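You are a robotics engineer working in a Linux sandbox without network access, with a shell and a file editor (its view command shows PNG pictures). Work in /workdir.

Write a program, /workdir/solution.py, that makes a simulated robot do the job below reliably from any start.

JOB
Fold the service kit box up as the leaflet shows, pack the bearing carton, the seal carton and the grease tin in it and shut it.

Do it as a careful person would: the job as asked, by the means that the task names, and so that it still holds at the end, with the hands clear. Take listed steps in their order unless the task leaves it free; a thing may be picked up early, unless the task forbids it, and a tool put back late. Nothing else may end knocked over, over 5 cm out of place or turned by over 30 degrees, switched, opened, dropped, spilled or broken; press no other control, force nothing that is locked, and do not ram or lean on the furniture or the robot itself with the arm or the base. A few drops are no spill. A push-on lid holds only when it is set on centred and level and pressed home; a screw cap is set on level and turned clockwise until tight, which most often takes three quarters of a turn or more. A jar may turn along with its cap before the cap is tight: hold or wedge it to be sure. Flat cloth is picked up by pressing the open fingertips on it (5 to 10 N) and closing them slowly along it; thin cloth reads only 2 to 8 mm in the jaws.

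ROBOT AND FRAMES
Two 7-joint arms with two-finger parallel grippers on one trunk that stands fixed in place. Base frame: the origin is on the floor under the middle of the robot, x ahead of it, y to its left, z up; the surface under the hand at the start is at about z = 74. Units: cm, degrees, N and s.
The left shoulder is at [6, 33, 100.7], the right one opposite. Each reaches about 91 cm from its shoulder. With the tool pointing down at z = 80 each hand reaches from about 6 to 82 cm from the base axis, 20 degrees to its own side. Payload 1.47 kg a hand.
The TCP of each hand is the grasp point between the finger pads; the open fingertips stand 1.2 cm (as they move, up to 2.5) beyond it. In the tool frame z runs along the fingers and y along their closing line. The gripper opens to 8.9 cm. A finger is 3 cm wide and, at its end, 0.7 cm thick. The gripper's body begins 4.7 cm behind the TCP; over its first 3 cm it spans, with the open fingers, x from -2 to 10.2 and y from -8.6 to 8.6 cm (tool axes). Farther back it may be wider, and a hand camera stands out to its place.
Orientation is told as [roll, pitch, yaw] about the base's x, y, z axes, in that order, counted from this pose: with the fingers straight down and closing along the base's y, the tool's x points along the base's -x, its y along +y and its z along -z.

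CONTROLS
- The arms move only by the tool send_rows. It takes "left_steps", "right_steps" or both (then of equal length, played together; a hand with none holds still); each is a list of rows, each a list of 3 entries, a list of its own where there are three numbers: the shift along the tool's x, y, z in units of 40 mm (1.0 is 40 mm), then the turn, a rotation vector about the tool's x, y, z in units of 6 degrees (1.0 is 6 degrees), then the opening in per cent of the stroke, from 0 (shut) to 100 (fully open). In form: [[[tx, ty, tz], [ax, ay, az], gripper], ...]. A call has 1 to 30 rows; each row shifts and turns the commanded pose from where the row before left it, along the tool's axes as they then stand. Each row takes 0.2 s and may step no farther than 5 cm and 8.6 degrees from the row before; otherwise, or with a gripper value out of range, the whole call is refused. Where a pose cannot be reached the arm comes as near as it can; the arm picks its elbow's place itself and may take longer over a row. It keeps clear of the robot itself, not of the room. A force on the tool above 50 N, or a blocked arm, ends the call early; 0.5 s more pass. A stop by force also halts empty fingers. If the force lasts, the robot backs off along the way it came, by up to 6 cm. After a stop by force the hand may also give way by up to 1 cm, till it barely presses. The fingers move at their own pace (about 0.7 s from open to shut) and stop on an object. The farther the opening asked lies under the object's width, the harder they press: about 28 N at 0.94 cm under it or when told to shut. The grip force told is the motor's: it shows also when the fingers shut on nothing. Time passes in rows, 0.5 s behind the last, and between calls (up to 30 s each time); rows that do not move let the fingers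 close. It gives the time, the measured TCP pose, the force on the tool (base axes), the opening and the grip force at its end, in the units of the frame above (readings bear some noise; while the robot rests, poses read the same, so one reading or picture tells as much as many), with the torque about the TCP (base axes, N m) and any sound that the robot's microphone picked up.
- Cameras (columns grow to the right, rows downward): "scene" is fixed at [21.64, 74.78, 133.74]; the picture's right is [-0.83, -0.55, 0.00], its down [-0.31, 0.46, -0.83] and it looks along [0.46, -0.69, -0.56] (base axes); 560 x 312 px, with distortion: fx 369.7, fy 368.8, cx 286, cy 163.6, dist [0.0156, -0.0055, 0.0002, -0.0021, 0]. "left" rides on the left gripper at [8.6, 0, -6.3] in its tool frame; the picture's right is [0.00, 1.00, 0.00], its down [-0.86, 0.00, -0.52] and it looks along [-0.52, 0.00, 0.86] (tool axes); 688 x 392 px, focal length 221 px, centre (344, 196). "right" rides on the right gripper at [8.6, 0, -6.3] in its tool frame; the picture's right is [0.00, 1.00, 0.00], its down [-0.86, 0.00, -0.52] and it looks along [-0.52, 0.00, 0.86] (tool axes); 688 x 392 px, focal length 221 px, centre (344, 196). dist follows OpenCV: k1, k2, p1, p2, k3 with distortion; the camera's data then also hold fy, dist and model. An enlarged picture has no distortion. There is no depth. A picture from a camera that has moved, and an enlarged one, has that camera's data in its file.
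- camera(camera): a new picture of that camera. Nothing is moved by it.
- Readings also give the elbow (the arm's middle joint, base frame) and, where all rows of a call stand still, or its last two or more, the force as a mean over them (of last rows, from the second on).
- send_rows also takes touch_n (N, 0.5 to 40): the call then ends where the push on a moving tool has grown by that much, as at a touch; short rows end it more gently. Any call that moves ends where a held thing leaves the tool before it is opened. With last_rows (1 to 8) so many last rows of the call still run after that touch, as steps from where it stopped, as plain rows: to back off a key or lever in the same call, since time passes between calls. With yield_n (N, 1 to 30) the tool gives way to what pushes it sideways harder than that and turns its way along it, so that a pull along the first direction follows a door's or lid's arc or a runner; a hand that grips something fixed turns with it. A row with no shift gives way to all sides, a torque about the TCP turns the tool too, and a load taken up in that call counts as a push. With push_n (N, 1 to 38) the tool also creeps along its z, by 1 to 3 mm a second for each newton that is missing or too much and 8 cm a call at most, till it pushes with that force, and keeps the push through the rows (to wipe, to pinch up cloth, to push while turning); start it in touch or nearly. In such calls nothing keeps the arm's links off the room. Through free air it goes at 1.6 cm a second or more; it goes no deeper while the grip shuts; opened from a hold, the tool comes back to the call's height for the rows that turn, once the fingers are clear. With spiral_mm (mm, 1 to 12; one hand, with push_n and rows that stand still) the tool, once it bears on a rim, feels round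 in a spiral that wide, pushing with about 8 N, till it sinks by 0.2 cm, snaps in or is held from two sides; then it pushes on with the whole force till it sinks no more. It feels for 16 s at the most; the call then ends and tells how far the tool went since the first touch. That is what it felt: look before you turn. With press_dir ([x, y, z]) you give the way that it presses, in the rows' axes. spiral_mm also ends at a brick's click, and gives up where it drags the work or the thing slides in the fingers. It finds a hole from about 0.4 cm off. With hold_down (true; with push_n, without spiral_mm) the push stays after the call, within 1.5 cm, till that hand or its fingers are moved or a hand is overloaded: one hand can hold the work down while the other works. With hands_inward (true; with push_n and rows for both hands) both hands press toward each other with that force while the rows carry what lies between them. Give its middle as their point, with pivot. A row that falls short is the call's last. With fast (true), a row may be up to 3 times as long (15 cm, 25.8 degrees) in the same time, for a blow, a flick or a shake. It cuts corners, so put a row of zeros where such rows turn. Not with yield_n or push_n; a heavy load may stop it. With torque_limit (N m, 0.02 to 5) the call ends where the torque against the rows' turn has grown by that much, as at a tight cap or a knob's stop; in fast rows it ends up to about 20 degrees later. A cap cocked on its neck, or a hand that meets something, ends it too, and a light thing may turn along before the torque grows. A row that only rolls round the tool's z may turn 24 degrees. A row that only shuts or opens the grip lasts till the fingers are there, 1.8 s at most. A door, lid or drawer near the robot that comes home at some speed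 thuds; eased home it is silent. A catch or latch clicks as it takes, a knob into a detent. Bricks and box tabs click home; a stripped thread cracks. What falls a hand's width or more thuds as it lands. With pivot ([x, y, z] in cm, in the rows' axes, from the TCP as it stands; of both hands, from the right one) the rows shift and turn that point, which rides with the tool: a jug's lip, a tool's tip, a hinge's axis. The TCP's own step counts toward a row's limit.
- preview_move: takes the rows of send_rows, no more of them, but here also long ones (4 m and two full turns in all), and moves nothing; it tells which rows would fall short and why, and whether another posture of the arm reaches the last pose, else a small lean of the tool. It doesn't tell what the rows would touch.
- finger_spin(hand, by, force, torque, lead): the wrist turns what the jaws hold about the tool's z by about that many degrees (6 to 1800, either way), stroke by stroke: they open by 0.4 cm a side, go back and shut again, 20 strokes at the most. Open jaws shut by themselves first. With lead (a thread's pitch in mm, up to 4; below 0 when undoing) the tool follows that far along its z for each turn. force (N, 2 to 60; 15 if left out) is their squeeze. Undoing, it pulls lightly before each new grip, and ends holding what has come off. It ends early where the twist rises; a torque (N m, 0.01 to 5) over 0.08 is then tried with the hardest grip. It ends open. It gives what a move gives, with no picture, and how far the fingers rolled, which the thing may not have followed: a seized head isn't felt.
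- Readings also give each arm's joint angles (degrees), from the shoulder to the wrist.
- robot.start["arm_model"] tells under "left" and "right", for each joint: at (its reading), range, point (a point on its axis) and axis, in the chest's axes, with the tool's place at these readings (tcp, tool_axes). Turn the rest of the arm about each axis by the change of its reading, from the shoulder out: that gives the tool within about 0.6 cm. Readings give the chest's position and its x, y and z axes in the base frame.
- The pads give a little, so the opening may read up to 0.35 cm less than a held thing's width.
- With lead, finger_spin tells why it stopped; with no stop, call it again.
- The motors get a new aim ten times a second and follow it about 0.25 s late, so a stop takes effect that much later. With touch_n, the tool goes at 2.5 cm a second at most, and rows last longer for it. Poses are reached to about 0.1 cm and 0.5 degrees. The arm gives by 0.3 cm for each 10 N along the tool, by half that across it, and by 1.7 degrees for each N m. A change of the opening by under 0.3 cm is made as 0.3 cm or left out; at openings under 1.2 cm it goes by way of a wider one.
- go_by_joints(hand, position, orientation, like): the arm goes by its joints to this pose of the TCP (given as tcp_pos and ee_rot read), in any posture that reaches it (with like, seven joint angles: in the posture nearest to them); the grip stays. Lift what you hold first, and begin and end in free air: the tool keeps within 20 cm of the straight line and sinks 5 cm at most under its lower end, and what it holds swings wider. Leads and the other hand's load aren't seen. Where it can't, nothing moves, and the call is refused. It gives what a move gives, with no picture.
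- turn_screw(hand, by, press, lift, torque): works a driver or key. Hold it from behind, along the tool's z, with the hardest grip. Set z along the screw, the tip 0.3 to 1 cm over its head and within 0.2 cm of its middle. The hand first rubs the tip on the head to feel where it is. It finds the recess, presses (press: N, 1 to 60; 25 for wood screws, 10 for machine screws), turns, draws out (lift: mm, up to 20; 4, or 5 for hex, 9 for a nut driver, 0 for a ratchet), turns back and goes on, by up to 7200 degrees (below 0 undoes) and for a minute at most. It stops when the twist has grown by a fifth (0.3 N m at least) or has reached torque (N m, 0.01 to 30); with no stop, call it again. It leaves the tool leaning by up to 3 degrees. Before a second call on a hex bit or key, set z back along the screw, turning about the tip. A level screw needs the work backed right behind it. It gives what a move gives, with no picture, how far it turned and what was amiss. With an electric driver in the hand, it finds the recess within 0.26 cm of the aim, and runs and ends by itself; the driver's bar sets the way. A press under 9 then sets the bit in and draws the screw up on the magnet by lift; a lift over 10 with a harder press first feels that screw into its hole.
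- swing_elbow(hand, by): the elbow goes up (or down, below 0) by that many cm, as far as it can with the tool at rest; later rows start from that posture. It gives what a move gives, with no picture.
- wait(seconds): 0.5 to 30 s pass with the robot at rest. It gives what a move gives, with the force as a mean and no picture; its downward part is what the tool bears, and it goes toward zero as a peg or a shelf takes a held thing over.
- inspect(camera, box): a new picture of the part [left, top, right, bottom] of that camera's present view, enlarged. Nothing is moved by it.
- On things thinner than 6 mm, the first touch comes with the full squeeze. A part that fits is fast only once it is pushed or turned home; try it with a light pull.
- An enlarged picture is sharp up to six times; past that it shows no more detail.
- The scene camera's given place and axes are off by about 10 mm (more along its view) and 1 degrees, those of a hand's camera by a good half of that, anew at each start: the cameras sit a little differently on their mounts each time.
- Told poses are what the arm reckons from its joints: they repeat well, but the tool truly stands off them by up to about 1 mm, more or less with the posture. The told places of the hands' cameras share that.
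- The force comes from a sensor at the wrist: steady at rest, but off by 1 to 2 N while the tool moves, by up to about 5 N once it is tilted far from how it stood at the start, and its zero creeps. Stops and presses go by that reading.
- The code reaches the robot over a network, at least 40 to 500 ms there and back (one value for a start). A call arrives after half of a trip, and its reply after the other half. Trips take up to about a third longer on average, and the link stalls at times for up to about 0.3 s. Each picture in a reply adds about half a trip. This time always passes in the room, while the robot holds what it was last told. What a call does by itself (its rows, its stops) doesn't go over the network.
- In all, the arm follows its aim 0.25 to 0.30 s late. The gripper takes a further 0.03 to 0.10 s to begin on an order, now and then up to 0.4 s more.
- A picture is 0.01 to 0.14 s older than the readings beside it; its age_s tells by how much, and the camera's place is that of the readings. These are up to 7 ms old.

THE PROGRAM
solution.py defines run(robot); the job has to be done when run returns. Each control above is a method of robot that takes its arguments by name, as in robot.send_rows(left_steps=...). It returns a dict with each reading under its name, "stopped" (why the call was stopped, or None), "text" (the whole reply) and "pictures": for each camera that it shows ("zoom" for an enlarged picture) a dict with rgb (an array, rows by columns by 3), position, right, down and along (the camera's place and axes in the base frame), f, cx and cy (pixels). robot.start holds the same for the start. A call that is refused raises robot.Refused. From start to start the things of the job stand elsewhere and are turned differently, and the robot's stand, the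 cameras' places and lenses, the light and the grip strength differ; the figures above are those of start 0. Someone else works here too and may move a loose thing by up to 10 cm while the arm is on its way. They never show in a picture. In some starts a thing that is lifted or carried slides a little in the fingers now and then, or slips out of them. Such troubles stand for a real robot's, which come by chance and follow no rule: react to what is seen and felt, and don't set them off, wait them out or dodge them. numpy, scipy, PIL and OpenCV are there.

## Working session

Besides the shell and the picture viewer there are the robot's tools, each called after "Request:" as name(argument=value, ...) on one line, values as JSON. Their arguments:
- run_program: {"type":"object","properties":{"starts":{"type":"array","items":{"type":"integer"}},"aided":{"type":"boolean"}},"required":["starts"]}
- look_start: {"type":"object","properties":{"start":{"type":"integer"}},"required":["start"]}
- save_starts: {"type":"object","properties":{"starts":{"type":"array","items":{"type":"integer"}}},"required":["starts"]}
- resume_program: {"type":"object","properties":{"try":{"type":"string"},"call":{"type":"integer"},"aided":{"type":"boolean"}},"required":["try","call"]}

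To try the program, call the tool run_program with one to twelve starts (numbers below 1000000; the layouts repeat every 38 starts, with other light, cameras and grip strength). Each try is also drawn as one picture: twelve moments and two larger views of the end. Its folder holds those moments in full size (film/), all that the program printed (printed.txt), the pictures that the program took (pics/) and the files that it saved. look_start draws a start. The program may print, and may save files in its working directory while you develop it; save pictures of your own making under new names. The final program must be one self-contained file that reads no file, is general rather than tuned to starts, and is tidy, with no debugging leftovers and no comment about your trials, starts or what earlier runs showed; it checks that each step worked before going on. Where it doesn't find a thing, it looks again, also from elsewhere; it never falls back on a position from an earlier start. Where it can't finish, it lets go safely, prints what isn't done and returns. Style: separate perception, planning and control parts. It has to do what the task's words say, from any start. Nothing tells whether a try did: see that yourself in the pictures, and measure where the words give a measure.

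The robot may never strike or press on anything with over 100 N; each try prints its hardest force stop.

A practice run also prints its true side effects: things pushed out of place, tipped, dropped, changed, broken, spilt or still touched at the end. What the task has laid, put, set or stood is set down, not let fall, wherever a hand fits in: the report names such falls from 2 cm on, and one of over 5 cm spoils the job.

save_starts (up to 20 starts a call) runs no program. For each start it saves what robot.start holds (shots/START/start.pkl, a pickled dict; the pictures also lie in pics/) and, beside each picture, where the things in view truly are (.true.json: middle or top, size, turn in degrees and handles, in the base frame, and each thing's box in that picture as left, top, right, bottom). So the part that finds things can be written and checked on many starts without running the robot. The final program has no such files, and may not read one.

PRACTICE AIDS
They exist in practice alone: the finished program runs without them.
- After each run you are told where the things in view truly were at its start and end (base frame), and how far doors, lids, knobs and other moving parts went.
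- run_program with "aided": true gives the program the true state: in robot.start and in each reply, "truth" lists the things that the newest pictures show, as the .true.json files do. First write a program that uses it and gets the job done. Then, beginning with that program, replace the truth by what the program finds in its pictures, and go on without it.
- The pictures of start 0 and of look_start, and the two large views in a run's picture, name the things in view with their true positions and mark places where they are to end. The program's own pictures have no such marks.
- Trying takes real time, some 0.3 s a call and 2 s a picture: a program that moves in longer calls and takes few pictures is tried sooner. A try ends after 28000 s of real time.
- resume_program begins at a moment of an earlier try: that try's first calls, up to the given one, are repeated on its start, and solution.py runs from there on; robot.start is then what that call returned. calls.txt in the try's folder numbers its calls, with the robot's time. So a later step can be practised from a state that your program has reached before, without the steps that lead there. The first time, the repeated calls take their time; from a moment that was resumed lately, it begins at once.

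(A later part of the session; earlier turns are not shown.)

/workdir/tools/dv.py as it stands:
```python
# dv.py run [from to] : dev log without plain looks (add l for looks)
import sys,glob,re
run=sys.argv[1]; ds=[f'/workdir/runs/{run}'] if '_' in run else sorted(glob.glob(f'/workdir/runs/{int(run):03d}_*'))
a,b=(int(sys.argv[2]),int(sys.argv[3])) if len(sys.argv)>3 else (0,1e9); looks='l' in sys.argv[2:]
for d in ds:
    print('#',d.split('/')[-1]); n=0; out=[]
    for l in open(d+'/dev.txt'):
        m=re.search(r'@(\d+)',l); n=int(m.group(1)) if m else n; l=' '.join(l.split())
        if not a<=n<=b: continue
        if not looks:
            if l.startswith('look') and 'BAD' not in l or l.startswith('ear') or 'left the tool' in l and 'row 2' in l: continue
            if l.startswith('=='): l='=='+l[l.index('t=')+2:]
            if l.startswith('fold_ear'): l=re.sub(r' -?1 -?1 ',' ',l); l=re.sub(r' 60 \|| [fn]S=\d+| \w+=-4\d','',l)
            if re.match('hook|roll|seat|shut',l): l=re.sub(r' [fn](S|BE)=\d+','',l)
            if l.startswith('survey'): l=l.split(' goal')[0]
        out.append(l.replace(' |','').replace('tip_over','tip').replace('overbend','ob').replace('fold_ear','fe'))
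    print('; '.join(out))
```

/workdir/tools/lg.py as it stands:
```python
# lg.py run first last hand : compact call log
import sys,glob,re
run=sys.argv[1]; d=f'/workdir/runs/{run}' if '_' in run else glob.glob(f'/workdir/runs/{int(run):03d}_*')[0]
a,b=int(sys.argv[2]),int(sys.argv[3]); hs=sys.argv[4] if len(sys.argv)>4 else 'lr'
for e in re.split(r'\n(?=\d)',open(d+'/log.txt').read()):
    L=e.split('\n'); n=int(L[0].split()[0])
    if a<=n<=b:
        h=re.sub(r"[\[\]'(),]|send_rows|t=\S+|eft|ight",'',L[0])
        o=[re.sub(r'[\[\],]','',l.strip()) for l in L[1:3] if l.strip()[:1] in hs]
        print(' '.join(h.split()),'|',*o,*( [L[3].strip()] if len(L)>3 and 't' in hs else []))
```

Request:
run_program(starts=[126,127,128,135,137,138,139,140,141,142], aided=true)

```text
start 126: the program ran to its end; ended at 1083 s after 611 calls; force stops 0; side effects: none; picture: runs/096_start126/film.png
truly, at the start (base frame, cm): service kit box middle [57.6, -11.1, 74.1], turned 1.0 degrees; bearing carton middle [56.0, -36.1, 74.8], turned -64.0 degrees; service kit box inside top [57.6, -10.9, 74.3], turned 1.0 degrees; seal carton middle [41.7, -34.8, 74.8], turned 13.0 degrees; grease tin middle [67.3, 34.2, 74.9], turned -62.0 degrees; service kit box left lid wing middle [47.1, 8.6, 74.1], turned to 0.0 degrees (shut 90.0, open 0.0); service kit box inner wall middle [57.9, -25.6, 74.1], turned to 0.0 degrees (shut 90.0, open 0.0); service kit box wall top middle [57.9, -23.4, 74.1], turned to 0.0 degrees (shut 90.0, open 0.0); service kit box left back ear middle [46.4, -1.3, 74.1], turned to 0.0 degrees (shut 90.0, open 0.0); service kit box lid middle [57.3, 8.5, 74.1], turned to 0.0 degrees (shut 90.0, open 0.0); service kit box front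 wall middle [57.8, -21.2, 74.1], turned to -0.0 degrees (shut 90.0, open 0.0); service kit box left front ear middle [46.8, -21.5, 74.1], turned to 0.0 degrees (shut 90.0, open 0.0); service kit box lid flap middle [57.1, 17.6, 74.1], turned to 0.0 degrees (shut 90.0, open 0.0); service kit box back wall middle [57.4, -1.0, 74.1], turned to -0.0 degrees (shut 90.0, open 0.0); service kit box right front ear middle [68.9, -21.1, 74.1], turned to 0.0 degrees (shut 90.0, open 0.0); service kit box left side middle [46.6, -11.3, 74.1], turned to 0.0 degrees (shut 90.0, open 0.0)
truly, at the end (base frame, cm): service kit box middle [54.3, -5.7, 74.1], turned -1.0 degrees; service kit box inside top [54.3, -5.6, 74.3], turned -1.0 degrees; service kit box wall top middle [54.2, -13.6, 77.9], turned to 93.7 degrees (shut 90.0, open 0.0); service kit box front wall middle [54.2, -13.9, 76.1], turned to 89.2 degrees (shut 90.0, open 0.0); service kit box inner wall middle [54.2, -13.2, 76.0], turned to 85.2 degrees (shut 90.0, open 0.0); service kit box lid middle [54.3, -5.0, 77.6], turned to 95.5 degrees (shut 90.0, open 0.0); service kit box right side middle [63.5, -5.9, 76.1], turned to 89.8 degrees (shut 90.0, open 0.0); service kit box left side middle [45.2, -5.5, 76.1], turned to 90.0 degrees (shut 90.0, open 0.0); service kit box back wall middle [54.5, 2.5, 76.1], turned to 86.9 degrees (shut 90.0, open 0.0); leaflet middle [90.7, -10.3, 87.3], turned -106.0 degrees
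truly, parts that move: service kit box left lid wing turns from 90 (shut) to 0 (open) degrees: 0 at the start, -0.1 to 172 on the way, 100.6 at the end; service kit box inner wall turns from 90 (shut) to 0 (open) degrees: 0 at the start, -1.4 to 109 on the way, 85.2 at the end; service kit box wall top turns from 90 (shut) to 0 (open) degrees: 0 at the start, 0 to 98.3 on the way, 93.7 at the end; service kit box left back ear turns from 90 (shut) to 0 (open) degrees: 0 at the start, -78.9 to 157.6 on the way, 89.3 at the end; service kit box lid turns from 90 (shut) to 0 (open) degrees: 0 at the start, -1 to 95.5 on the way, 95.5 at the end; service kit box front wall turns from 90 (shut) to 0 (open) degrees: -0 at the start, -0 to 90.7 on the way, 89.2 at the end; service kit box left front ear turns from 90 (shut) to 0 (open) degrees: 0 at the start, -78.9 to 158.5 on the way, 89.5 at the end; service kit box lid flap turns from 90 (shut) to 0 (open) degrees: 0 at the start, -0.1 to 102.3 on the way, 83.8 at the end
The box is folded, packed and shut.
end fS=90 nS=90 fFE=90 nFE=90 fBE=89 nBE=89 FW=89 WT=94 IW=85 BW=87 LID=96 fW=100 nW=101 FL=84 cpu 23

start 127: the program ran to its end; ended at 1105 s after 627 calls; force stops 0; side effects: none; picture: runs/096_start127/film.png
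truly, at the start (base frame, cm): service kit box middle [52.0, 4.1, 74.1], turned -160.0 degrees; bearing carton middle [74.5, -26.9, 74.8], turned -159.0 degrees; service kit box inside top [52.1, 3.9, 74.3], turned -160.0 degrees; seal carton middle [54.2, -39.5, 74.8], turned 130.0 degrees; grease tin middle [67.9, 38.0, 74.9], turned -82.0 degrees; service kit box lid flap middle [62.1, -22.9, 74.1], turned to 0.0 degrees (shut 90.0, open 0.0); service kit box right lid wing middle [49.5, -18.1, 74.1], turned to 0.0 degrees (shut 90.0, open 0.0); service kit box inner wall middle [47.0, 17.7, 74.1], turned to 0.0 degrees (shut 90.0, open 0.0); service kit box wall top middle [47.7, 15.6, 74.1], turned to 0.0 degrees (shut 90.0, open 0.0); service kit box lid middle [58.9, -14.3, 74.1], turned to 0.0 degrees (shut 90.0, open 0.0); service kit box front wall middle [48.5, 13.5, 74.1], turned to -0.0 degrees (shut 90.0, open 0.0); service kit box left front ear middle [58.8, 17.4, 74.1], turned to 0.0 degrees (shut 90.0, open 0.0); service kit box right front ear middle [38.1, 9.7, 74.1], turned to 0.0 degrees (shut 90.0, open 0.0); service kit box left lid wing middle [68.5, -11.1, 74.1], turned to 0.0 degrees (shut 90.0, open 0.0); service kit box right back ear middle [45.2, -9.2, 74.1], turned to 0.0 degrees (shut 90.0, open 0.0); service kit box back wall middle [55.5, -5.4, 74.1], turned to -0.0 degrees (shut 90.0, open 0.0)
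truly, at the end (base frame, cm): service kit box inside top [52.4, 5.5, 74.3], turned -177.0 degrees; service kit box wall top middle [52.1, 13.5, 77.9], turned to 93.8 degrees (shut 90.0, open 0.0); service kit box front wall middle [52.1, 13.8, 76.1], turned to 89.2 degrees (shut 90.0, open 0.0); service kit box inner wall middle [52.1, 13.1, 76.0], turned to 85.2 degrees (shut 90.0, open 0.0); service kit box lid middle [52.5, 4.9, 77.6], turned to 95.5 degrees (shut 90.0, open 0.0); service kit box left side middle [61.6, 6.1, 76.1], turned to 89.9 degrees (shut 90.0, open 0.0); service kit box right side middle [43.3, 5.2, 76.1], turned to 89.5 degrees (shut 90.0, open 0.0); service kit box right lid wing middle [44.0, 4.8, 76.2], turned to 100.2 degrees (shut 90.0, open 0.0); service kit box back wall middle [52.8, -2.6, 76.1], turned to 86.9 degrees (shut 90.0, open 0.0); leaflet middle [84.8, 4.7, 87.3], turned -86.0 degrees
truly, parts that move: service kit box lid flap turns from 90 (shut) to 0 (open) degrees: 0 at the start, -0.1 to 102.7 on the way, 83.8 at the end; service kit box right lid wing turns from 90 (shut) to 0 (open) degrees: 0 at the start, -0.1 to 172 on the way, 100.2 at the end; service kit box inner wall turns from 90 (shut) to 0 (open) degrees: 0 at the start, -1.5 to 104.7 on the way, 85.2 at the end; service kit box wall top turns from 90 (shut) to 0 (open) degrees: 0 at the start, 0 to 98.4 on the way, 93.8 at the end; service kit box lid turns from 90 (shut) to 0 (open) degrees: 0 at the start, -1 to 95.5 on the way, 95.5 at the end; service kit box front wall turns from 90 (shut) to 0 (open) degrees: -0 at the start, -0 to 90.8 on the way, 89.2 at the end; service kit box left front ear turns from 90 (shut) to 0 (open) degrees: 0 at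 the start, -78.9 to 159.5 on the way, 89.5 at the end; service kit box right front ear turns from 90 (shut) to 0 (open) degrees: 0 at the start, -78.9 to 159.7 on the way, 89.5 at the end
The box is folded, packed and shut.
end fS=90 nS=90 fFE=90 nFE=90 fBE=89 nBE=89 FW=89 WT=94 IW=85 BW=87 LID=96 fW=99 nW=100 FL=84 cpu 23

start 128: the program ran to its end; ended at 1187 s after 657 calls; force stops 0; side effects: none; picture: runs/096_start128/film.png
truly, at the start (base frame, cm): service kit box middle [56.1, -0.1, 74.1], turned 174.0 degrees; bearing carton middle [50.3, -36.0, 74.8], turned -67.0 degrees; service kit box inside top [56.1, -0.3, 74.3], turned 174.0 degrees; seal carton middle [75.6, -25.8, 74.8], turned -85.0 degrees; grease tin middle [56.9, 26.2, 74.9], turned 18.0 degrees; service kit box right front ear middle [46.3, 11.2, 74.1], turned to 0.0 degrees (shut 90.0, open 0.0); service kit box right side middle [45.1, 1.1, 74.1], turned to 0.0 degrees (shut 90.0, open 0.0); service kit box wall top middle [57.5, 12.1, 74.1], turned to 0.0 degrees (shut 90.0, open 0.0); service kit box front wall middle [57.2, 9.9, 74.1], turned to -0.0 degrees (shut 90.0, open 0.0); service kit box inner wall middle [57.7, 14.3, 74.1], turned to 0.0 degrees (shut 90.0, open 0.0); service kit box right lid wing middle [43.8, -18.7, 74.1], turned to 0.0 degrees (shut 90.0, open 0.0); service kit box lid flap middle [52.8, -28.7, 74.1], turned to 0.0 degrees (shut 90.0, open 0.0); service kit box lid middle [53.9, -19.6, 74.1], turned to 0.0 degrees (shut 90.0, open 0.0); service kit box right back ear middle [44.0, -8.8, 74.1], turned to 0.0 degrees (shut 90.0, open 0.0); service kit box left front ear middle [68.2, 8.7, 74.1], turned to 0.0 degrees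 (shut 90.0, open 0.0); service kit box back wall middle [55.0, -10.1, 74.1], turned to -0.0 degrees (shut 90.0, open 0.0)
truly, at the end (base frame, cm): service kit box inside top [53.7, 4.8, 74.3], turned 176.0 degrees; service kit box wall top middle [54.3, 12.8, 77.9], turned to 92.4 degrees (shut 90.0, open 0.0); service kit box front wall middle [54.3, 13.2, 76.1], turned to 89.2 degrees (shut 90.0, open 0.0); service kit box inner wall middle [54.3, 12.4, 76.1], turned to 86.5 degrees (shut 90.0, open 0.0); service kit box lid middle [53.7, 4.4, 77.6], turned to 94.5 degrees (shut 90.0, open 0.0); service kit box right side middle [44.6, 5.7, 76.1], turned to 89.4 degrees (shut 90.0, open 0.0); service kit box left side middle [62.8, 4.3, 76.1], turned to 90.1 degrees (shut 90.0, open 0.0); service kit box back wall middle [53.1, -3.2, 76.1], turned to 88.0 degrees (shut 90.0, open 0.0); leaflet middle [86.3, 0.1, 87.3], turned -91.0 degrees
truly, parts that move: service kit box right front ear turns from 90 (shut) to 0 (open) degrees: 0 at the start, -78.7 to 158.4 on the way, 89.5 at the end; service kit box right side turns from 90 (shut) to 0 (open) degrees: 0 at the start, 0 to 160.4 on the way, 89.4 at the end; service kit box wall top turns from 90 (shut) to 0 (open) degrees: 0 at the start, 0 to 98.4 on the way, 92.4 at the end; service kit box front wall turns from 90 (shut) to 0 (open) degrees: -0 at the start, -0 to 90.7 on the way, 89.2 at the end; service kit box inner wall turns from 90 (shut) to 0 (open) degrees: 0 at the start, -1.4 to 109.2 on the way, 86.5 at the end; service kit box right lid wing turns from 90 (shut) to 0 (open) degrees: 0 at the start, 0 to 172 on the way, 100.4 at the end; service kit box lid flap turns from 90 (shut)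 to 0 (open) degrees: 0 at the start, -0.1 to 100.1 on the way, 85.1 at the end; service kit box lid turns from 90 (shut) to 0 (open) degrees: 0 at the start, -1.1 to 94.5 on the way, 94.5 at the end
  look@225 BAD (177, 79) [-0.2  -0.03 -0.59]
  look@369 BAD (263, 98) [-0.12 -0.03 -0.38]
  look@377 BAD (260, 97) [-0.12 -0.04 -0.32]
The box is folded, packed and shut.
end fS=90 nS=89 fFE=90 nFE=90 fBE=89 nBE=89 FW=89 WT=92 IW=86 BW=88 LID=94 fW=100 nW=100 FL=85 cpu 26

start 135: the program ran to its end; ended at 1134 s after 660 calls; force stops 0; side effects: none; picture: runs/096_start135/film.png
truly, at the start (base frame, cm): service kit box middle [61.0, -4.0, 74.1], turned 21.0 degrees; bearing carton middle [66.8, -28.3, 74.8], turned -10.0 degrees; service kit box inside top [61.0, -3.8, 74.3], turned 21.0 degrees; seal carton middle [48.4, -30.7, 74.8], turned 51.0 degrees; grease tin middle [71.2, 28.2, 74.9], turned -2.0 degrees; service kit box left lid wing middle [44.6, 11.1, 74.1], turned to 0.0 degrees (shut 90.0, open 0.0); service kit box left back ear middle [47.2, 1.5, 74.1], turned to 0.0 degrees (shut 90.0, open 0.0); service kit box lid middle [54.1, 14.4, 74.1], turned to 0.0 degrees (shut 90.0, open 0.0); service kit box back wall middle [57.5, 5.4, 74.1], turned to -0.0 degrees (shut 90.0, open 0.0); service kit box lid flap middle [51.0, 22.9, 74.1], turned to 0.0 degrees (shut 90.0, open 0.0); service kit box left side middle [50.7, -7.9, 74.1], turned to 0.0 degrees (shut 90.0, open 0.0); service kit box right lid wing middle [63.5, 18.2, 74.1], turned to 0.0 degrees (shut 90.0, open 0.0); service kit box left front ear middle [54.2, -17.4, 74.1], turned to 0.0 degrees (shut 90.0, open 0.0); service kit box right back ear middle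 [67.9, 9.2, 74.1], turned to 0.0 degrees (shut 90.0, open 0.0); service kit box right side middle [71.4, -0.1, 74.1], turned to 0.0 degrees (shut 90.0, open 0.0); service kit box front wall middle [64.6, -13.4, 74.1], turned to -0.0 degrees (shut 90.0, open 0.0)
truly, at the end (base frame, cm): service kit box inside top [56.3, -5.5, 74.3], turned 2.0 degrees; service kit box wall top middle [56.6, -13.5, 77.9], turned to 91.3 degrees (shut 90.0, open 0.0); service kit box front wall middle [56.6, -13.8, 76.1], turned to 89.2 degrees (shut 90.0, open 0.0); service kit box inner wall middle [56.6, -13.1, 76.1], turned to 87.6 degrees (shut 90.0, open 0.0); service kit box lid middle [56.3, -5.1, 77.6], turned to 93.3 degrees (shut 90.0, open 0.0); service kit box left lid wing middle [47.8, -5.6, 76.2], turned to 100.4 degrees (shut 90.0, open 0.0); service kit box left side middle [47.1, -6.0, 76.1], turned to 89.3 degrees (shut 90.0, open 0.0); service kit box right side middle [65.5, -5.3, 76.1], turned to 89.3 degrees (shut 90.0, open 0.0); service kit box back wall middle [55.9, 2.5, 76.1], turned to 89.2 degrees (shut 90.0, open 0.0); leaflet middle [92.7, -1.7, 87.3], turned -81.0 degrees
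truly, parts that move: service kit box left lid wing turns from 90 (shut) to 0 (open) degrees: 0 at the start, -0.1 to 172 on the way, 100.4 at the end; service kit box left back ear turns from 90 (shut) to 0 (open) degrees: 0 at the start, -78.9 to 158.2 on the way, 89.4 at the end; service kit box lid turns from 90 (shut) to 0 (open) degrees: 0 at the start, -1 to 93.3 on the way, 93.3 at the end; service kit box back wall turns from 90 (shut) to 0 (open) degrees: -0 at the start, -1.1 to 90.7 on the way, 89.2 at the end; service kit box lid flap turns from 90 (shut) to 0 (open) degrees: 0 at the start, -0.1 to 100.8 on the way, 86.6 at the end; service kit box left side turns from 90 (shut) to 0 (open) degrees: 0 at the start, 0 to 160.8 on the way, 89.3 at the end; service kit box right lid wing turns from 90 (shut) to 0 (open) degrees: 0 at the start, -0.1 to 172 on the way, 100.8 at the end; service kit box left front ear turns from 90 (shut) to 0 (open) degrees: 0 at the start, -78.9 to 157 on the way, 89.5 at the end
The box is folded, packed and shut.
end fS=89 nS=89 fFE=90 nFE=90 fBE=89 nBE=89 FW=89 WT=91 IW=88 BW=89 LID=93 fW=101 nW=100 FL=87 cpu 27

start 137: the program ran to its end; ended at 1424 s after 676 calls; force stops 0; side effects: none; picture: runs/096_start137/film.png
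truly, at the start (base frame, cm): service kit box middle [43.0, 2.6, 74.1], turned -147.0 degrees; bearing carton middle [55.6, -32.9, 74.8], turned 162.0 degrees; service kit box inside top [43.1, 2.5, 74.3], turned -147.0 degrees; seal carton middle [26.8, -20.6, 74.8], turned 166.0 degrees; grease tin middle [29.3, 28.1, 74.9], turned -6.0 degrees; service kit box right lid wing middle [45.4, -19.6, 74.1], turned to 0.0 degrees (shut 90.0, open 0.0); service kit box left front ear middle [46.6, 17.2, 74.1], turned to 0.0 degrees (shut 90.0, open 0.0); service kit box right back ear middle [39.3, -11.8, 74.1], turned to 0.0 degrees (shut 90.0, open 0.0); service kit box front wall middle [37.5, 11.1, 74.1], turned to -0.0 degrees (shut 90.0, open 0.0); service kit box wall top middle [36.2, 12.9, 74.1], turned to 0.0 degrees (shut 90.0, open 0.0); service kit box inner wall middle [35.0, 14.8, 74.1], turned to 0.0 degrees (shut 90.0, open 0.0); service kit box left side middle [52.2, 8.7, 74.1], turned to 0.0 degrees (shut 90.0, open 0.0); service kit box lid middle [53.8, -13.8, 74.1], turned to 0.0 degrees (shut 90.0, open 0.0); service kit box back wall middle [48.5, -5.8, 74.1], turned to -0.0 degrees (shut 90.0, open 0.0); service kit box lid flap middle [58.8, -21.4, 74.1], turned to 0.0 degrees (shut 90.0, open 0.0); service kit box right side middle [33.7, -3.4, 74.1], turned to 0.0 degrees (shut 90.0, open 0.0)
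truly, at the end (base frame, cm): service kit box middle [41.9, 5.6, 74.1], turned -178.0 degrees; service kit box inside top [42.0, 5.4, 74.3], turned -178.0 degrees; service kit box wall top middle [41.7, 13.4, 77.9], turned to 93.7 degrees (shut 90.0, open 0.0); service kit box front wall middle [41.7, 13.7, 76.1], turned to 89.2 degrees (shut 90.0, open 0.0); service kit box inner wall middle [41.7, 13.0, 76.0], turned to 85.3 degrees (shut 90.0, open 0.0); service kit box lid middle [42.0, 4.9, 77.6], turned to 95.5 degrees (shut 90.0, open 0.0); service kit box left side middle [51.1, 5.8, 76.1], turned to 89.5 degrees (shut 90.0, open 0.0); service kit box right side middle [32.8, 5.3, 76.1], turned to 89.5 degrees (shut 90.0, open 0.0); service kit box back wall middle [42.2, -2.7, 76.1], turned to 86.9 degrees (shut 90.0, open 0.0); leaflet middle [74.5, 2.0, 87.3], turned -81.0 degrees
truly, parts that move: service kit box right lid wing turns from 90 (shut) to 0 (open) degrees: 0 at the start, -0.1 to 172 on the way, 101.2 at the end; service kit box left front ear turns from 90 (shut) to 0 (open) degrees: 0 at the start, -78.9 to 158.1 on the way, 89.5 at the end; service kit box right back ear turns from 90 (shut) to 0 (open) degrees: 0 at the start, -78.8 to 158 on the way, 89.3 at the end; service kit box front wall turns from 90 (shut) to 0 (open) degrees: -0 at the start, -0 to 90.8 on the way, 89.2 at the end; service kit box wall top turns from 90 (shut) to 0 (open) degrees: 0 at the start, 0 to 97.9 on the way, 93.7 at the end; service kit box inner wall turns from 90 (shut) to 0 (open) degrees: 0 at the start, -1.5 to 108.3 on the way, 85.3 at the end; service kit box left side turns from 90 (shut) to 0 (open) degrees: 0 at the start, 0 to 160.8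 on the way, 89.5 at the end; service kit box lid turns from 90 (shut) to 0 (open) degrees: 0 at the start, -1.1 to 95.5 on the way, 95.5 at the end
The box is folded, packed and shut.
end fS=90 nS=90 fFE=90 nFE=90 fBE=89 nBE=89 FW=89 WT=94 IW=85 BW=87 LID=96 fW=102 nW=101 FL=84 cpu 32

start 138: the program ran to its end; ended at 1174 s after 638 calls; force stops 0; side effects: none; picture: runs/096_start138/film.png
truly, at the start (base frame, cm): service kit box middle [39.8, -5.8, 74.1], turned -7.0 degrees; bearing carton middle [62.2, -32.0, 74.8], turned -97.0 degrees; service kit box inside top [39.8, -5.6, 74.3], turned -7.0 degrees; seal carton middle [45.8, -33.8, 74.8], turned -4.0 degrees; grease tin middle [32.7, 29.0, 74.9], turned 69.0 degrees; leaflet middle [67.7, -0.5, 87.3], turned -100.0 degrees; service kit box right lid wing middle [52.2, 12.8, 74.1], turned to 0.0 degrees (shut 90.0, open 0.0); service kit box lid middle [42.1, 13.7, 74.1], turned to 0.0 degrees (shut 90.0, open 0.0); service kit box right back ear middle [51.9, 2.9, 74.1], turned to 0.0 degrees (shut 90.0, open 0.0); service kit box back wall middle [41.0, 4.3, 74.1], turned to -0.0 degrees (shut 90.0, open 0.0); service kit box lid flap middle [43.2, 22.8, 74.1], turned to 0.0 degrees (shut 90.0, open 0.0); service kit box right side middle [50.8, -7.1, 74.1], turned to 0.0 degrees (shut 90.0, open 0.0); service kit box left lid wing middle [32.1, 15.2, 74.1], turned to 0.0 degrees (shut 90.0, open 0.0); service kit box left back ear middle [30.0, 5.5, 74.1], turned to 0.0 degrees (shut 90.0, open 0.0); service kit box inner wall middle [38.1, -20.2, 74.1], turned to 0.0 degrees (shut 90.0, open 0.0); service kit box wall top middle [38.3, -18.0, 74.1], turned to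 0.0 degrees (shut 90.0, open 0.0)
truly, at the end (base frame, cm): service kit box inside top [35.4, -4.9, 74.3], turned -3.0 degrees; service kit box wall top middle [35.0, -12.9, 77.9], turned to 93.7 degrees (shut 90.0, open 0.0); service kit box front wall middle [34.9, -13.2, 76.1], turned to 89.2 degrees (shut 90.0, open 0.0); service kit box inner wall middle [35.0, -12.5, 76.0], turned to 85.2 degrees (shut 90.0, open 0.0); service kit box lid middle [35.5, -4.4, 77.6], turned to 95.2 degrees (shut 90.0, open 0.0); service kit box right side middle [44.6, -5.6, 76.1], turned to 89.5 degrees (shut 90.0, open 0.0); service kit box left side middle [26.3, -4.5, 76.1], turned to 89.5 degrees (shut 90.0, open 0.0); service kit box back wall middle [35.9, 3.2, 76.1], turned to 87.2 degrees (shut 90.0, open 0.0); leaflet middle [67.7, -0.5, 87.3], turned -100.0 degrees
truly, parts that move: service kit box right lid wing turns from 90 (shut) to 0 (open) degrees: 0 at the start, -0.1 to 172 on the way, 101 at the end; service kit box lid turns from 90 (shut) to 0 (open) degrees: 0 at the start, -2 to 95.3 on the way, 95.2 at the end; service kit box right back ear turns from 90 (shut) to 0 (open) degrees: 0 at the start, -78.9 to 158.7 on the way, 89.3 at the end; service kit box back wall turns from 90 (shut) to 0 (open) degrees: -0 at the start, -1.7 to 90.7 on the way, 87.2 at the end; service kit box lid flap turns from 90 (shut) to 0 (open) degrees: 0 at the start, -0.1 to 102.5 on the way, 84.2 at the end; service kit box right side turns from 90 (shut) to 0 (open) degrees: 0 at the start, 0 to 160.9 on the way, 89.5 at the end; service kit box left lid wing turns from 90 (shut) to 0 (open) degrees: 0 at the start, 0 to 172 on the way, 100.7 at the end; service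 kit box left back ear turns from 90 (shut) to 0 (open) degrees: 0 at the start, -78.6 to 156.8 on the way, 89.3 at the end
The box is folded, packed and shut.
end fS=90 nS=90 fFE=90 nFE=90 fBE=89 nBE=89 FW=89 WT=94 IW=85 BW=87 LID=95 fW=101 nW=101 FL=84 cpu 27

start 139: the program ran to its end; ended at 1124 s after 636 calls; force stops 2, the hardest at 50 N; side effects: none; picture: runs/096_start139/film.png
truly, at the start (base frame, cm): service kit box middle [57.2, -7.7, 74.1], turned -8.0 degrees; bearing carton middle [73.5, -34.7, 74.8], turned 27.0 degrees; service kit box inside top [57.3, -7.5, 74.3], turned -8.0 degrees; seal carton middle [60.3, -34.0, 74.8], turned -132.0 degrees; grease tin middle [61.7, 28.3, 74.9], turned -167.0 degrees; service kit box left back ear middle [47.7, 3.7, 74.1], turned to 0.0 degrees (shut 90.0, open 0.0); service kit box left lid wing middle [49.9, 13.4, 74.1], turned to 0.0 degrees (shut 90.0, open 0.0); service kit box left side middle [46.3, -6.2, 74.1], turned to 0.0 degrees (shut 90.0, open 0.0); service kit box back wall middle [58.6, 2.3, 74.1], turned to -0.0 degrees (shut 90.0, open 0.0); service kit box lid middle [59.9, 11.8, 74.1], turned to 0.0 degrees (shut 90.0, open 0.0); service kit box left front ear middle [44.9, -16.2, 74.1], turned to 0.0 degrees (shut 90.0, open 0.0); service kit box inner wall middle [55.2, -22.0, 74.1], turned to 0.0 degrees (shut 90.0, open 0.0); service kit box wall top middle [55.5, -19.9, 74.1], turned to 0.0 degrees (shut 90.0, open 0.0); service kit box lid flap middle [61.2, 20.8, 74.1], turned to 0.0 degrees (shut 90.0, open 0.0); service kit box front wall middle [55.8, -17.7, 74.1], turned to -0.0 degrees (shut 90.0, open 0.0); service kit box right back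 ear middle [69.5, 0.7, 74.1], turned to 0.0 degrees (shut 90.0, open 0.0)
truly, at the end (base frame, cm): service kit box inside top [55.1, -5.4, 74.3], turned 1.0 degrees; service kit box wall top middle [55.2, -13.4, 77.9], turned to 91.9 degrees (shut 90.0, open 0.0); service kit box front wall middle [55.2, -13.7, 76.1], turned to 89.2 degrees (shut 90.0, open 0.0); service kit box inner wall middle [55.2, -13.0, 76.1], turned to 87.1 degrees (shut 90.0, open 0.0); service kit box lid middle [55.0, -5.0, 77.6], turned to 93.1 degrees (shut 90.0, open 0.0); service kit box left side middle [45.9, -5.8, 76.1], turned to 89.2 degrees (shut 90.0, open 0.0); service kit box right side middle [64.2, -5.4, 76.1], turned to 89.2 degrees (shut 90.0, open 0.0); service kit box back wall middle [54.9, 2.6, 76.1], turned to 89.4 degrees (shut 90.0, open 0.0); leaflet middle [86.0, 12.0, 87.3], turned -86.0 degrees
truly, parts that move: service kit box left back ear turns from 90 (shut) to 0 (open) degrees: 0 at the start, -78.9 to 157 on the way, 89.4 at the end; service kit box left lid wing turns from 90 (shut) to 0 (open) degrees: 0 at the start, -0.1 to 172 on the way, 100.8 at the end; service kit box left side turns from 90 (shut) to 0 (open) degrees: 0 at the start, -0.1 to 160.8 on the way, 89.2 at the end; service kit box back wall turns from 90 (shut) to 0 (open) degrees: -0 at the start, -0.9 to 90.7 on the way, 89.4 at the end; service kit box lid turns from 90 (shut) to 0 (open) degrees: 0 at the start, -1.1 to 93.1 on the way, 93.1 at the end; service kit box left front ear turns from 90 (shut) to 0 (open) degrees: 0 at the start, -78.9 to 158.6 on the way, 89.5 at the end; service kit box inner wall turns from 90 (shut) to 0 (open) degrees: 0 at the start,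 -1.5 to 108.8 on the way, 87.1 at the end; service kit box wall top turns from 90 (shut) to 0 (open) degrees: 0 at the start, 0 to 98.4 on the way, 91.9 at the end
   STOP@365 stopped in row 3 (left hand): the force on the tool passed its limit at 50 N (the readings are from after the 
   STOP@415 stopped in row 16 (left hand): the force on the tool passed its limit at 50 N (the readings are from after the
The box is folded, packed and shut.
end fS=89 nS=89 fFE=90 nFE=90 fBE=89 nBE=89 FW=89 WT=92 IW=87 BW=89 LID=93 fW=100 nW=101 FL=87 cpu 28

start 140: the program ran to its end; ended at 1121 s after 638 calls; force stops 0; side effects: none; picture: runs/096_start140/film.png
truly, at the start (base frame, cm): service kit box middle [45.7, -14.3, 74.1], turned 24.0 degrees; bearing carton middle [67.5, -28.7, 74.8], turned -10.0 degrees; service kit box inside top [45.6, -14.1, 74.3], turned 24.0 degrees; seal carton middle [43.3, -44.4, 74.8], turned 75.0 degrees; grease tin middle [65.1, -10.9, 74.9], turned -49.0 degrees; service kit box right back ear middle [51.8, -0.7, 74.1], turned to 0.0 degrees (shut 90.0, open 0.0); service kit box right lid wing middle [47.0, 8.0, 74.1], turned to 0.0 degrees (shut 90.0, open 0.0); service kit box back wall middle [41.7, -5.1, 74.1], turned to -0.0 degrees (shut 90.0, open 0.0); service kit box lid middle [37.9, 3.7, 74.1], turned to -0.0 degrees (shut 90.0, open 0.0); service kit box right side middle [55.9, -9.9, 74.1], turned to 0.0 degrees (shut 90.0, open 0.0); service kit box lid flap middle [34.2, 12.0, 74.1], turned to 0.0 degrees (shut 90.0, open 0.0); service kit box left lid wing middle [28.5, -0.1, 74.1], turned to 0.0 degrees (shut 90.0, open 0.0); service kit box left back ear middle [31.6, -9.5, 74.1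], turned to 0.0 degrees (shut 90.0, open 0.0); service kit box left side middle [35.6, -18.7, 74.1], turned to 0.0 degrees (shut 90.0, open 0.0); service kit box left front ear middle [39.7, -28.0, 74.1], turned to 0.0 degrees (shut 90.0, open 0.0); service kit box right front ear middle [59.9, -19.2, 74.1], turned to 0.0 degrees (shut 90.0, open 0.0)
truly, at the end (base frame, cm): service kit box middle [52.8, -5.2, 74.1], turned 1.0 degrees; service kit box inside top [52.8, -5.0, 74.3], turned 1.0 degrees; service kit box wall top middle [52.9, -13.0, 77.9], turned to 92.8 degrees (shut 90.0, open 0.0); service kit box front wall middle [52.9, -13.4, 76.1], turned to 89.2 degrees (shut 90.0, open 0.0); service kit box inner wall middle [52.9, -12.6, 76.1], turned to 86.1 degrees (shut 90.0, open 0.0); service kit box lid middle [52.8, -4.6, 77.6], turned to 93.8 degrees (shut 90.0, open 0.0); service kit box left side middle [43.6, -5.4, 76.1], turned to 89.3 degrees (shut 90.0, open 0.0); service kit box right side middle [61.9, -5.0, 76.1], turned to 89.3 degrees (shut 90.0, open 0.0); service kit box back wall middle [52.6, 3.0, 76.1], turned to 88.7 degrees (shut 90.0, open 0.0); leaflet middle [81.4, 1.2, 87.3], turned -90.0 degrees
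truly, parts that move: service kit box right back ear turns from 90 (shut) to 0 (open) degrees: 0 at the start, -78.9 to 157.7 on the way, 89.4 at the end; service kit box right lid wing turns from 90 (shut) to 0 (open) degrees: 0 at the start, -0.1 to 172 on the way, 99.4 at the end; service kit box back wall turns from 90 (shut) to 0 (open) degrees: -0 at the start, -1.5 to 90.7 on the way, 88.7 at the end; service kit box lid turns from 90 (shut) to 0 (open) degrees: -0 at the start, -1 to 93.8 on the way, 93.8 at the end; service kit box right side turns from 90 (shut) to 0 (open) degrees: 0 at the start, -0.1 to 160.9 on the way, 89.3 at the end; service kit box lid flap turns from 90 (shut) to 0 (open) degrees: 0 at the start, -0.1 to 101.7 on the way, 86 at the end; service kit box left lid wing turns from 90 (shut) to 0 (open) degrees: 0 at the start, 0 to 172 on the way, 101 at the end; service kit box left back ear turns from 90 (shut) to 0 (open) degrees: 0 at the start, -78.9 to 155.9 on the way, 89.4 at the end
The box is folded, packed and shut.
end fS=89 nS=89 fFE=90 nFE=90 fBE=89 nBE=89 FW=89 WT=93 IW=86 BW=89 LID=94 fW=99 nW=101 FL=86 cpu 25

start 141: the program ran to its end; ended at 1137 s after 609 calls; force stops 0; side effects: none; picture: runs/096_start141/film.png
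truly, at the start (base frame, cm): service kit box middle [43.4, -8.2, 74.1], turned -8.0 degrees; bearing carton middle [65.7, -27.3, 74.8], turned -150.0 degrees; service kit box inside top [43.4, -8.0, 74.3], turned -8.0 degrees; seal carton middle [44.9, -35.2, 74.8], turned 96.0 degrees; grease tin middle [63.5, 18.6, 74.9], turned 60.0 degrees; service kit box inner wall middle [41.3, -22.6, 74.1], turned to 0.0 degrees (shut 90.0, open 0.0); service kit box wall top middle [41.6, -20.4, 74.1], turned to 0.0 degrees (shut 90.0, open 0.0); service kit box left back ear middle [33.9, 3.3, 74.1], turned to 0.0 degrees (shut 90.0, open 0.0); service kit box back wall middle [44.8, 1.8, 74.1], turned to -0.0 degrees (shut 90.0, open 0.0); service kit box front wall middle [41.9, -18.2, 74.1], turned to -0.0 degrees (shut 90.0, open 0.0); service kit box left lid wing middle [36.2, 12.9, 74.1], turned to 0.0 degrees (shut 90.0, open 0.0); service kit box right front ear middle [52.8, -19.8, 74.1], turned to 0.0 degrees (shut 90.0, open 0.0); service kit box lid middle [46.2, 11.2, 74.1], turned to 0.0 degrees (shut 90.0, open 0.0); service kit box left side middle [32.4, -6.6, 74.1], turned to 0.0 degrees (shut 90.0, open 0.0); service kit box left front ear middle [31.0, -16.7, 74.1], turned to 0.0 degrees (shut 90.0, open 0.0); service kit box right back ear middle [55.7, 0.1, 74.1], turned to 0.0 degrees (shut 90.0, open 0.0)
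truly, at the end (base frame, cm): service kit box inside top [49.2, -5.5, 74.3], turned -1.0 degrees; service kit box wall top middle [49.1, -13.5, 77.9], turned to 93.8 degrees (shut 90.0, open 0.0); service kit box front wall middle [49.1, -13.8, 76.1], turned to 89.2 degrees (shut 90.0, open 0.0); service kit box inner wall middle [49.1, -13.1, 76.0], turned to 85.2 degrees (shut 90.0, open 0.0); service kit box lid middle [49.2, -4.9, 77.6], turned to 95.5 degrees (shut 90.0, open 0.0); service kit box right side middle [58.4, -5.8, 76.1], turned to 89.8 degrees (shut 90.0, open 0.0); service kit box left side middle [40.1, -5.5, 76.1], turned to 90.0 degrees (shut 90.0, open 0.0); service kit box back wall middle [49.3, 2.6, 76.1], turned to 86.9 degrees (shut 90.0, open 0.0); leaflet middle [83.7, 5.6, 87.3], turned -75.0 degrees
truly, parts that move: service kit box inner wall turns from 90 (shut) to 0 (open) degrees: 0 at the start, -1.5 to 109.1 on the way, 85.2 at the end; service kit box wall top turns from 90 (shut) to 0 (open) degrees: 0 at the start, 0 to 98.4 on the way, 93.8 at the end; service kit box left back ear turns from 90 (shut) to 0 (open) degrees: 0 at the start, -78.9 to 159.2 on the way, 89.3 at the end; service kit box back wall turns from 90 (shut) to 0 (open) degrees: -0 at the start, -1.1 to 90.7 on the way, 86.9 at the end; service kit box front wall turns from 90 (shut) to 0 (open) degrees: -0 at the start, -0 to 90.7 on the way, 89.2 at the end; service kit box left lid wing turns from 90 (shut) to 0 (open) degrees: 0 at the start, 0 to 172 on the way, 101.2 at the end; service kit box right front ear turns from 90 (shut) to 0 (open) degrees: 0 at the start, -78.9 to 158.8 on the way, 89.5 at the end; service kit box lid turns from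 90 (shut) to 0 (open) degrees: 0 at the start, -1.1 to 95.5 on the way, 95.5 at the end
The box is folded, packed and shut.
end fS=90 nS=90 fFE=90 nFE=90 fBE=89 nBE=89 FW=89 WT=94 IW=85 BW=87 LID=96 fW=101 nW=101 FL=84 cpu 24

start 142: the program ran to its end; ended at 1304 s after 651 calls; force stops 0; side effects: none; picture: runs/096_start142/film.png
truly, at the start (base frame, cm): service kit box middle [55.7, -6.6, 74.1], turned 146.0 degrees; bearing carton middle [66.7, -44.1, 74.8], turned -50.0 degrees; service kit box inside top [55.6, -6.7, 74.3], turned 146.0 degrees; seal carton middle [55.1, -39.0, 74.8], turned 141.0 degrees; grease tin middle [62.3, 27.2, 74.9], turned -174.0 degrees; service kit box lid flap middle [39.4, -30.3, 74.1], turned to 0.0 degrees (shut 90.0, open 0.0); service kit box left lid wing middle [52.8, -28.7, 74.1], turned to 0.0 degrees (shut 90.0, open 0.0); service kit box lid middle [44.6, -22.8, 74.1], turned to -0.0 degrees (shut 90.0, open 0.0); service kit box right side middle [46.6, -0.3, 74.1], turned to 0.0 degrees (shut 90.0, open 0.0); service kit box left back ear middle [59.1, -21.1, 74.1], turned to 0.0 degrees (shut 90.0, open 0.0); service kit box right lid wing middle [36.1, -17.2, 74.1], turned to 0.0 degrees (shut 90.0, open 0.0); service kit box right front ear middle [52.3, 8.1, 74.1], turned to 0.0 degrees (shut 90.0, open 0.0); service kit box back wall middle [50.0, -14.9, 74.1], turned to -0.0 degrees (shut 90.0, open 0.0); service kit box right back ear middle [40.9, -8.6, 74.1], turned to 0.0 degrees (shut 90.0, open 0.0); service kit box front wall middle [61.4, 1.7, 74.1], turned to -0.0 degrees (shut 90.0, open 0.0); service kit box wall top middle [62.7, 3.6, 74.1], turned to -0.0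 degrees (shut 90.0, open 0.0)
truly, at the end (base frame, cm): service kit box inside top [55.9, 5.3, 74.3], turned -180.0 degrees; service kit box wall top middle [55.9, 13.3, 77.9], turned to 91.9 degrees (shut 90.0, open 0.0); service kit box front wall middle [55.9, 13.6, 76.1], turned to 89.2 degrees (shut 90.0, open 0.0); service kit box inner wall middle [55.9, 12.9, 76.1], turned to 87.0 degrees (shut 90.0, open 0.0); service kit box lid middle [55.9, 4.8, 77.6], turned to 94.2 degrees (shut 90.0, open 0.0); service kit box right side middle [46.8, 5.4, 76.1], turned to 90.1 degrees (shut 90.0, open 0.0); service kit box left side middle [65.1, 5.5, 76.1], turned to 89.3 degrees (shut 90.0, open 0.0); service kit box back wall middle [56.0, -2.8, 76.1], turned to 88.2 degrees (shut 90.0, open 0.0)
truly, parts that move: service kit box lid flap turns from 90 (shut) to 0 (open) degrees: 0 at the start, -0.1 to 102.5 on the way, 85.5 at the end; service kit box left lid wing turns from 90 (shut) to 0 (open) degrees: 0 at the start, -0.1 to 172 on the way, 100.1 at the end; service kit box lid turns from 90 (shut) to 0 (open) degrees: -0 at the start, -1 to 94.2 on the way, 94.2 at the end; service kit box right side turns from 90 (shut) to 0 (open) degrees: 0 at the start, 0 to 160.7 on the way, 90.1 at the end; service kit box left back ear turns from 90 (shut) to 0 (open) degrees: 0 at the start, -78.9 to 159.1 on the way, 89.4 at the end; service kit box right lid wing turns from 90 (shut) to 0 (open) degrees: 0 at the start, -0.1 to 172 on the way, 100.9 at the end; service kit box right front ear turns from 90 (shut) to 0 (open) degrees: 0 at the start, -78.9 to 157.6 on the way, 89.5 at the end; service kit box back wall turns from 90 (shut) to 0 (open)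 degrees: -0 at the start, -1.7 to 90.7 on the way, 88.2 at the end
The box is folded, packed and shut.
end fS=89 nS=90 fFE=90 nFE=90 fBE=89 nBE=89 FW=89 WT=92 IW=87 BW=89 LID=94 fW=100 nW=101 FL=86 cpu 25
```

```bash
cd /workdir; for d in runs/096_*; do echo -n "${d##*_} "; grep -h "^hook_front\|^roll_front\|^seat_front\|^spread" $d/dev.txt | sed -E 's/ [fn](S|BE|FE)=[0-9]+//g; s/_front//; s/@[0-9]+//; s/ +\| +/ /' | tr '\n' ';' | cut -c1-170; echo; done; python tools/dv.py 096_start139 335 425; python tools/lg.py 096_start139 361 368 lrt | sed -E 's/ j=[-0-9 ]+/ /g; s/ [fn](S|BE|FE)=[0-9]+//g';  python tools/lg.py 096_start139 412 417 lrt | sed -E 's/ j=[-0-9 ]+/ /g; s/ [fn](S|BE|FE)=[0-9]+//g'
```

```text
start126 hook 105 True FW=28 WT=36 ;roll FW=89 WT=78 IW=100 ;seat 3.94 FW=89 WT=94 IW=85 ;seat 3.92 FW=89 WT=94 IW=85 BW=18 fW=100 nW=101 FL=43 ;

start127 hook 105 True FW=27 WT=36 ;roll FW=89 WT=79 IW=100 ;seat 4.04 FW=89 WT=93 IW=86 ;seat 3.92 FW=89 WT=94 IW=85 BW=19 fW=100 nW=100 FL=42 ;

start128 hook 105 True FW=29 WT=37 ;roll FW=89 WT=80 IW=99 ;seat 4.02 FW=89 WT=91 IW=88 ;seat 4.01 FW=89 WT=92 IW=86 BW=20 fW=100 nW=100 FL=44 ;

start135 hook 105 True FW=28 WT=36 ;roll FW=89 WT=78 IW=100 ;seat 3.98 FW=89 WT=93 IW=86 ;seat 4.02 FW=89 WT=91 IW=88 BW=20 fW=101 nW=100 FL=45 ;

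start137 hook 105 True FW=28 WT=37 ;roll FW=89 WT=78 IW=100 ;seat 4.02 FW=89 WT=94 IW=85 ;seat 4.0 FW=89 WT=94 IW=85 BW=20 fW=102 nW=101 FL=44 ;

start138 hook 105 True FW=29 WT=36 ;roll FW=89 WT=78 IW=101 ;seat 4.0 FW=89 WT=94 IW=85 ;seat 3.96 FW=89 WT=94 IW=85 BW=19 fW=101 nW=101 FL=44 ;

start139 hook 105 True FW=26 WT=37 ;roll FW=89 WT=78 IW=100 ;seat 3.92 FW=89 WT=94 IW=85 ;seat 4.06 FW=89 WT=92 IW=87 BW=19 fW=100 nW=101 FL=43 ;

start140 hook 105 True FW=28 WT=36 ;roll FW=89 WT=79 IW=100 ;seat 4.06 FW=89 WT=94 IW=85 ;seat 4.06 FW=89 WT=93 IW=86 BW=18 fW=100 nW=101 FL=41 ;

start141 hook 105 True FW=29 WT=36 ;roll FW=89 WT=78 IW=101 ;seat 3.94 FW=89 WT=94 IW=85 ;seat 3.96 FW=89 WT=94 IW=85 BW=19 fW=101 nW=101 FL=41 ;

start142 hook 105 True FW=28 WT=37 ;roll FW=89 WT=78 IW=100 ;seat 3.99 FW=89 WT=94 IW=85 ;seat 3.95 FW=89 WT=92 IW=87 BW=19 fW=100 nW=101 FL=43 ;

# 096_start139
seat_front@340 3.92 fFE=90 nFE=90 FW=89 WT=94 IW=85; ==603.6; STOP@365 stopped in row 3 (left hand): the force on the tool passed its limit at 50 N (the readings are from after the; tip@368 nW 37 1 nW=13; tip@393 fW 37 1 fW=14; STOP@415 stopped in row 16 (left hand): the force on the tool passed its limit at 50 N (the readings are from after the; tip@418 FL 35 FL=13
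361 go_by_joints r 0 | l p=43.95 13.3 77.01 r=0.8 -16.7 -89.2 F=0.7 -0.6 23.4 w=0.0 r p=61.8 -13.39 83.96 r=0.3 -19.7 -178.6 F=1.1 -0.6 -1.0 w=4.0 [54.86 -5.94  0.99] FW=89 WT=94 IW=85
362 r 7 | l p=43.94 13.3 77.01 r=0.8 -16.7 -89.2 F=0.8 -0.2 23.3 w=0.0 r p=61.79 -13.39 78.28 r=0.3 -19.7 -178.8 F=1.1 -0.6 -0.7 w=4.0 [54.86 -5.94  0.99] FW=89 WT=94 IW=85
363 r 6 | l p=43.94 13.31 77.01 r=0.8 -16.7 -89.2 F=0.3 0.0 23.9 w=0.0 r p=61.9 -13.55 78.35 r=0.0 -19.8 -178.8 F=2.8 -2.5 -0.9 w=0.95 [54.9  -5.92  1.32] FW=90 WT=95 IW=86
364 r 17 | l p=43.89 13.3 77.1 r=0.8 -16.7 -89.2 F=-1.0 0.5 25.9 w=0.0 r p=56.18 -13.66 87.15 r=0.0 17.1 -178.9 F=2.0 -3.3 -0.2 w=0.95 [53.08 -5.94  0.94] FW=89 WT=94 IW=86 nW=32
365 l 10 stopped in row 3 l hand: the force on the tool passed its limit a | l p=43.93 13.36 77.26 r=0.7 -16.3 -89.2 F=-1.0 0.4 4.3 w=0.0 r p=56.26 -13.66 87.21 r=-0.3 17.0 -179.1 F=2.5 -2.6 1.0 w=0.95 [53.1  -5.94  1.11] FW=90 WT=94 IW=86 nW=26
366 l 4 | l p=44.01 13.44 86.06 r=0.7 -16.4 -89.1 F=0.0 0.5 -0.7 w=0.0 r p=56.22 -13.61 87.1 r=-0.5 16.9 -179.0 F=0.7 -0.1 -0.1 w=0.95 [53.02 -5.84  1.48] FW=90 WT=94 IW=86 BW=3 nW=16
367 r 17 | l p=44.01 13.44 86.08 r=0.7 -16.4 -89.1 F=0.2 0.7 -0.2 w=0.0 r p=61.91 -13.49 78.31 r=-0.3 -19.9 -179.1 F=0.9 -0.8 -0.9 w=0.95 [54.98 -5.79  0.7 ] FW=89 WT=94 IW=86 BW=3 nW=13
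368 r 11 | l p=44.0 13.43 86.08 r=0.6 -16.4 -89.1 F=0.1 0.3 -0.1 w=0.0 r p=61.92 -13.52 85.22 r=-0.3 -19.9 -178.7 F=0.8 -0.5 -0.9 w=4.03 [54.98 -5.81  0.7 ] FW=89 WT=93 IW=86 BW=3 nW=13
412 go_by_joints r 0 | l p=54.31 24.26 76.62 r=19.1 0.0 -179.0 F=2.7 -0.6 21.8 w=0.0 r p=45.67 -6.58 84.04 r=-0.2 -19.7 91.3 F=0.6 -0.4 -1.4 w=4.03 [54.86 -5.76  0.99] FW=89 WT=92 IW=87 fW=14 nW=13
413 r 7 | l p=54.31 24.26 76.62 r=19.1 -0.1 -179.0 F=2.7 0.0 21.9 w=0.0 r p=45.7 -6.53 78.23 r=0.0 -20.1 91.1 F=0.8 -0.7 -1.3 w=4.03 [54.86 -5.76  0.99] FW=89 WT=92 IW=87 fW=14 nW=13
414 r 6 | l p=54.3 24.25 76.62 r=19.1 -0.1 -179.0 F=2.8 -0.2 21.6 w=0.0 r p=45.7 -6.54 78.26 r=0.0 -20.2 91.0 F=0.9 2.0 -1.2 w=0.32 [54.8  -5.76  0.83] FW=89 WT=92 IW=87 fW=14 nW=13
415 r 16 stopped in row 16 l hand: the force on the tool passed its limit | l p=54.27 24.33 76.82 r=19.1 -0.1 -179.0 F=-0.9 1.9 4.7 w=0.0 r p=45.55 0.67 93.77 r=0.0 15.6 90.8 F=-0.6 -3.9 1.0 w=0.29 [54.71 -1.07  0.85] FW=89 WT=92 IW=87 LID=2 fW=14 nW=13 FL=21
416 l 10 | l p=54.28 24.09 86.09 r=19.2 -0.2 -179.0 F=-0.2 0.8 -0.3 w=0.0 r p=45.57 0.79 93.68 r=0.0 15.2 90.9 F=0.8 -0.4 -1.1 w=0.29 [54.71 -0.91  1.  ] FW=89 WT=92 IW=87 LID=2 fW=14 nW=13 FL=13
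417 r 17 | l p=54.36 24.13 86.15 r=19.2 -0.2 -179.0 F=0.5 0.6 0.2 w=0.0 r p=45.79 -6.41 78.25 r=-0.1 -20.1 91.4 F=1.6 0.0 0.1 w=0.29 [54.88 -5.56  0.79] FW=89 WT=92 IW=87 fW=14 nW=13 FL=13
```

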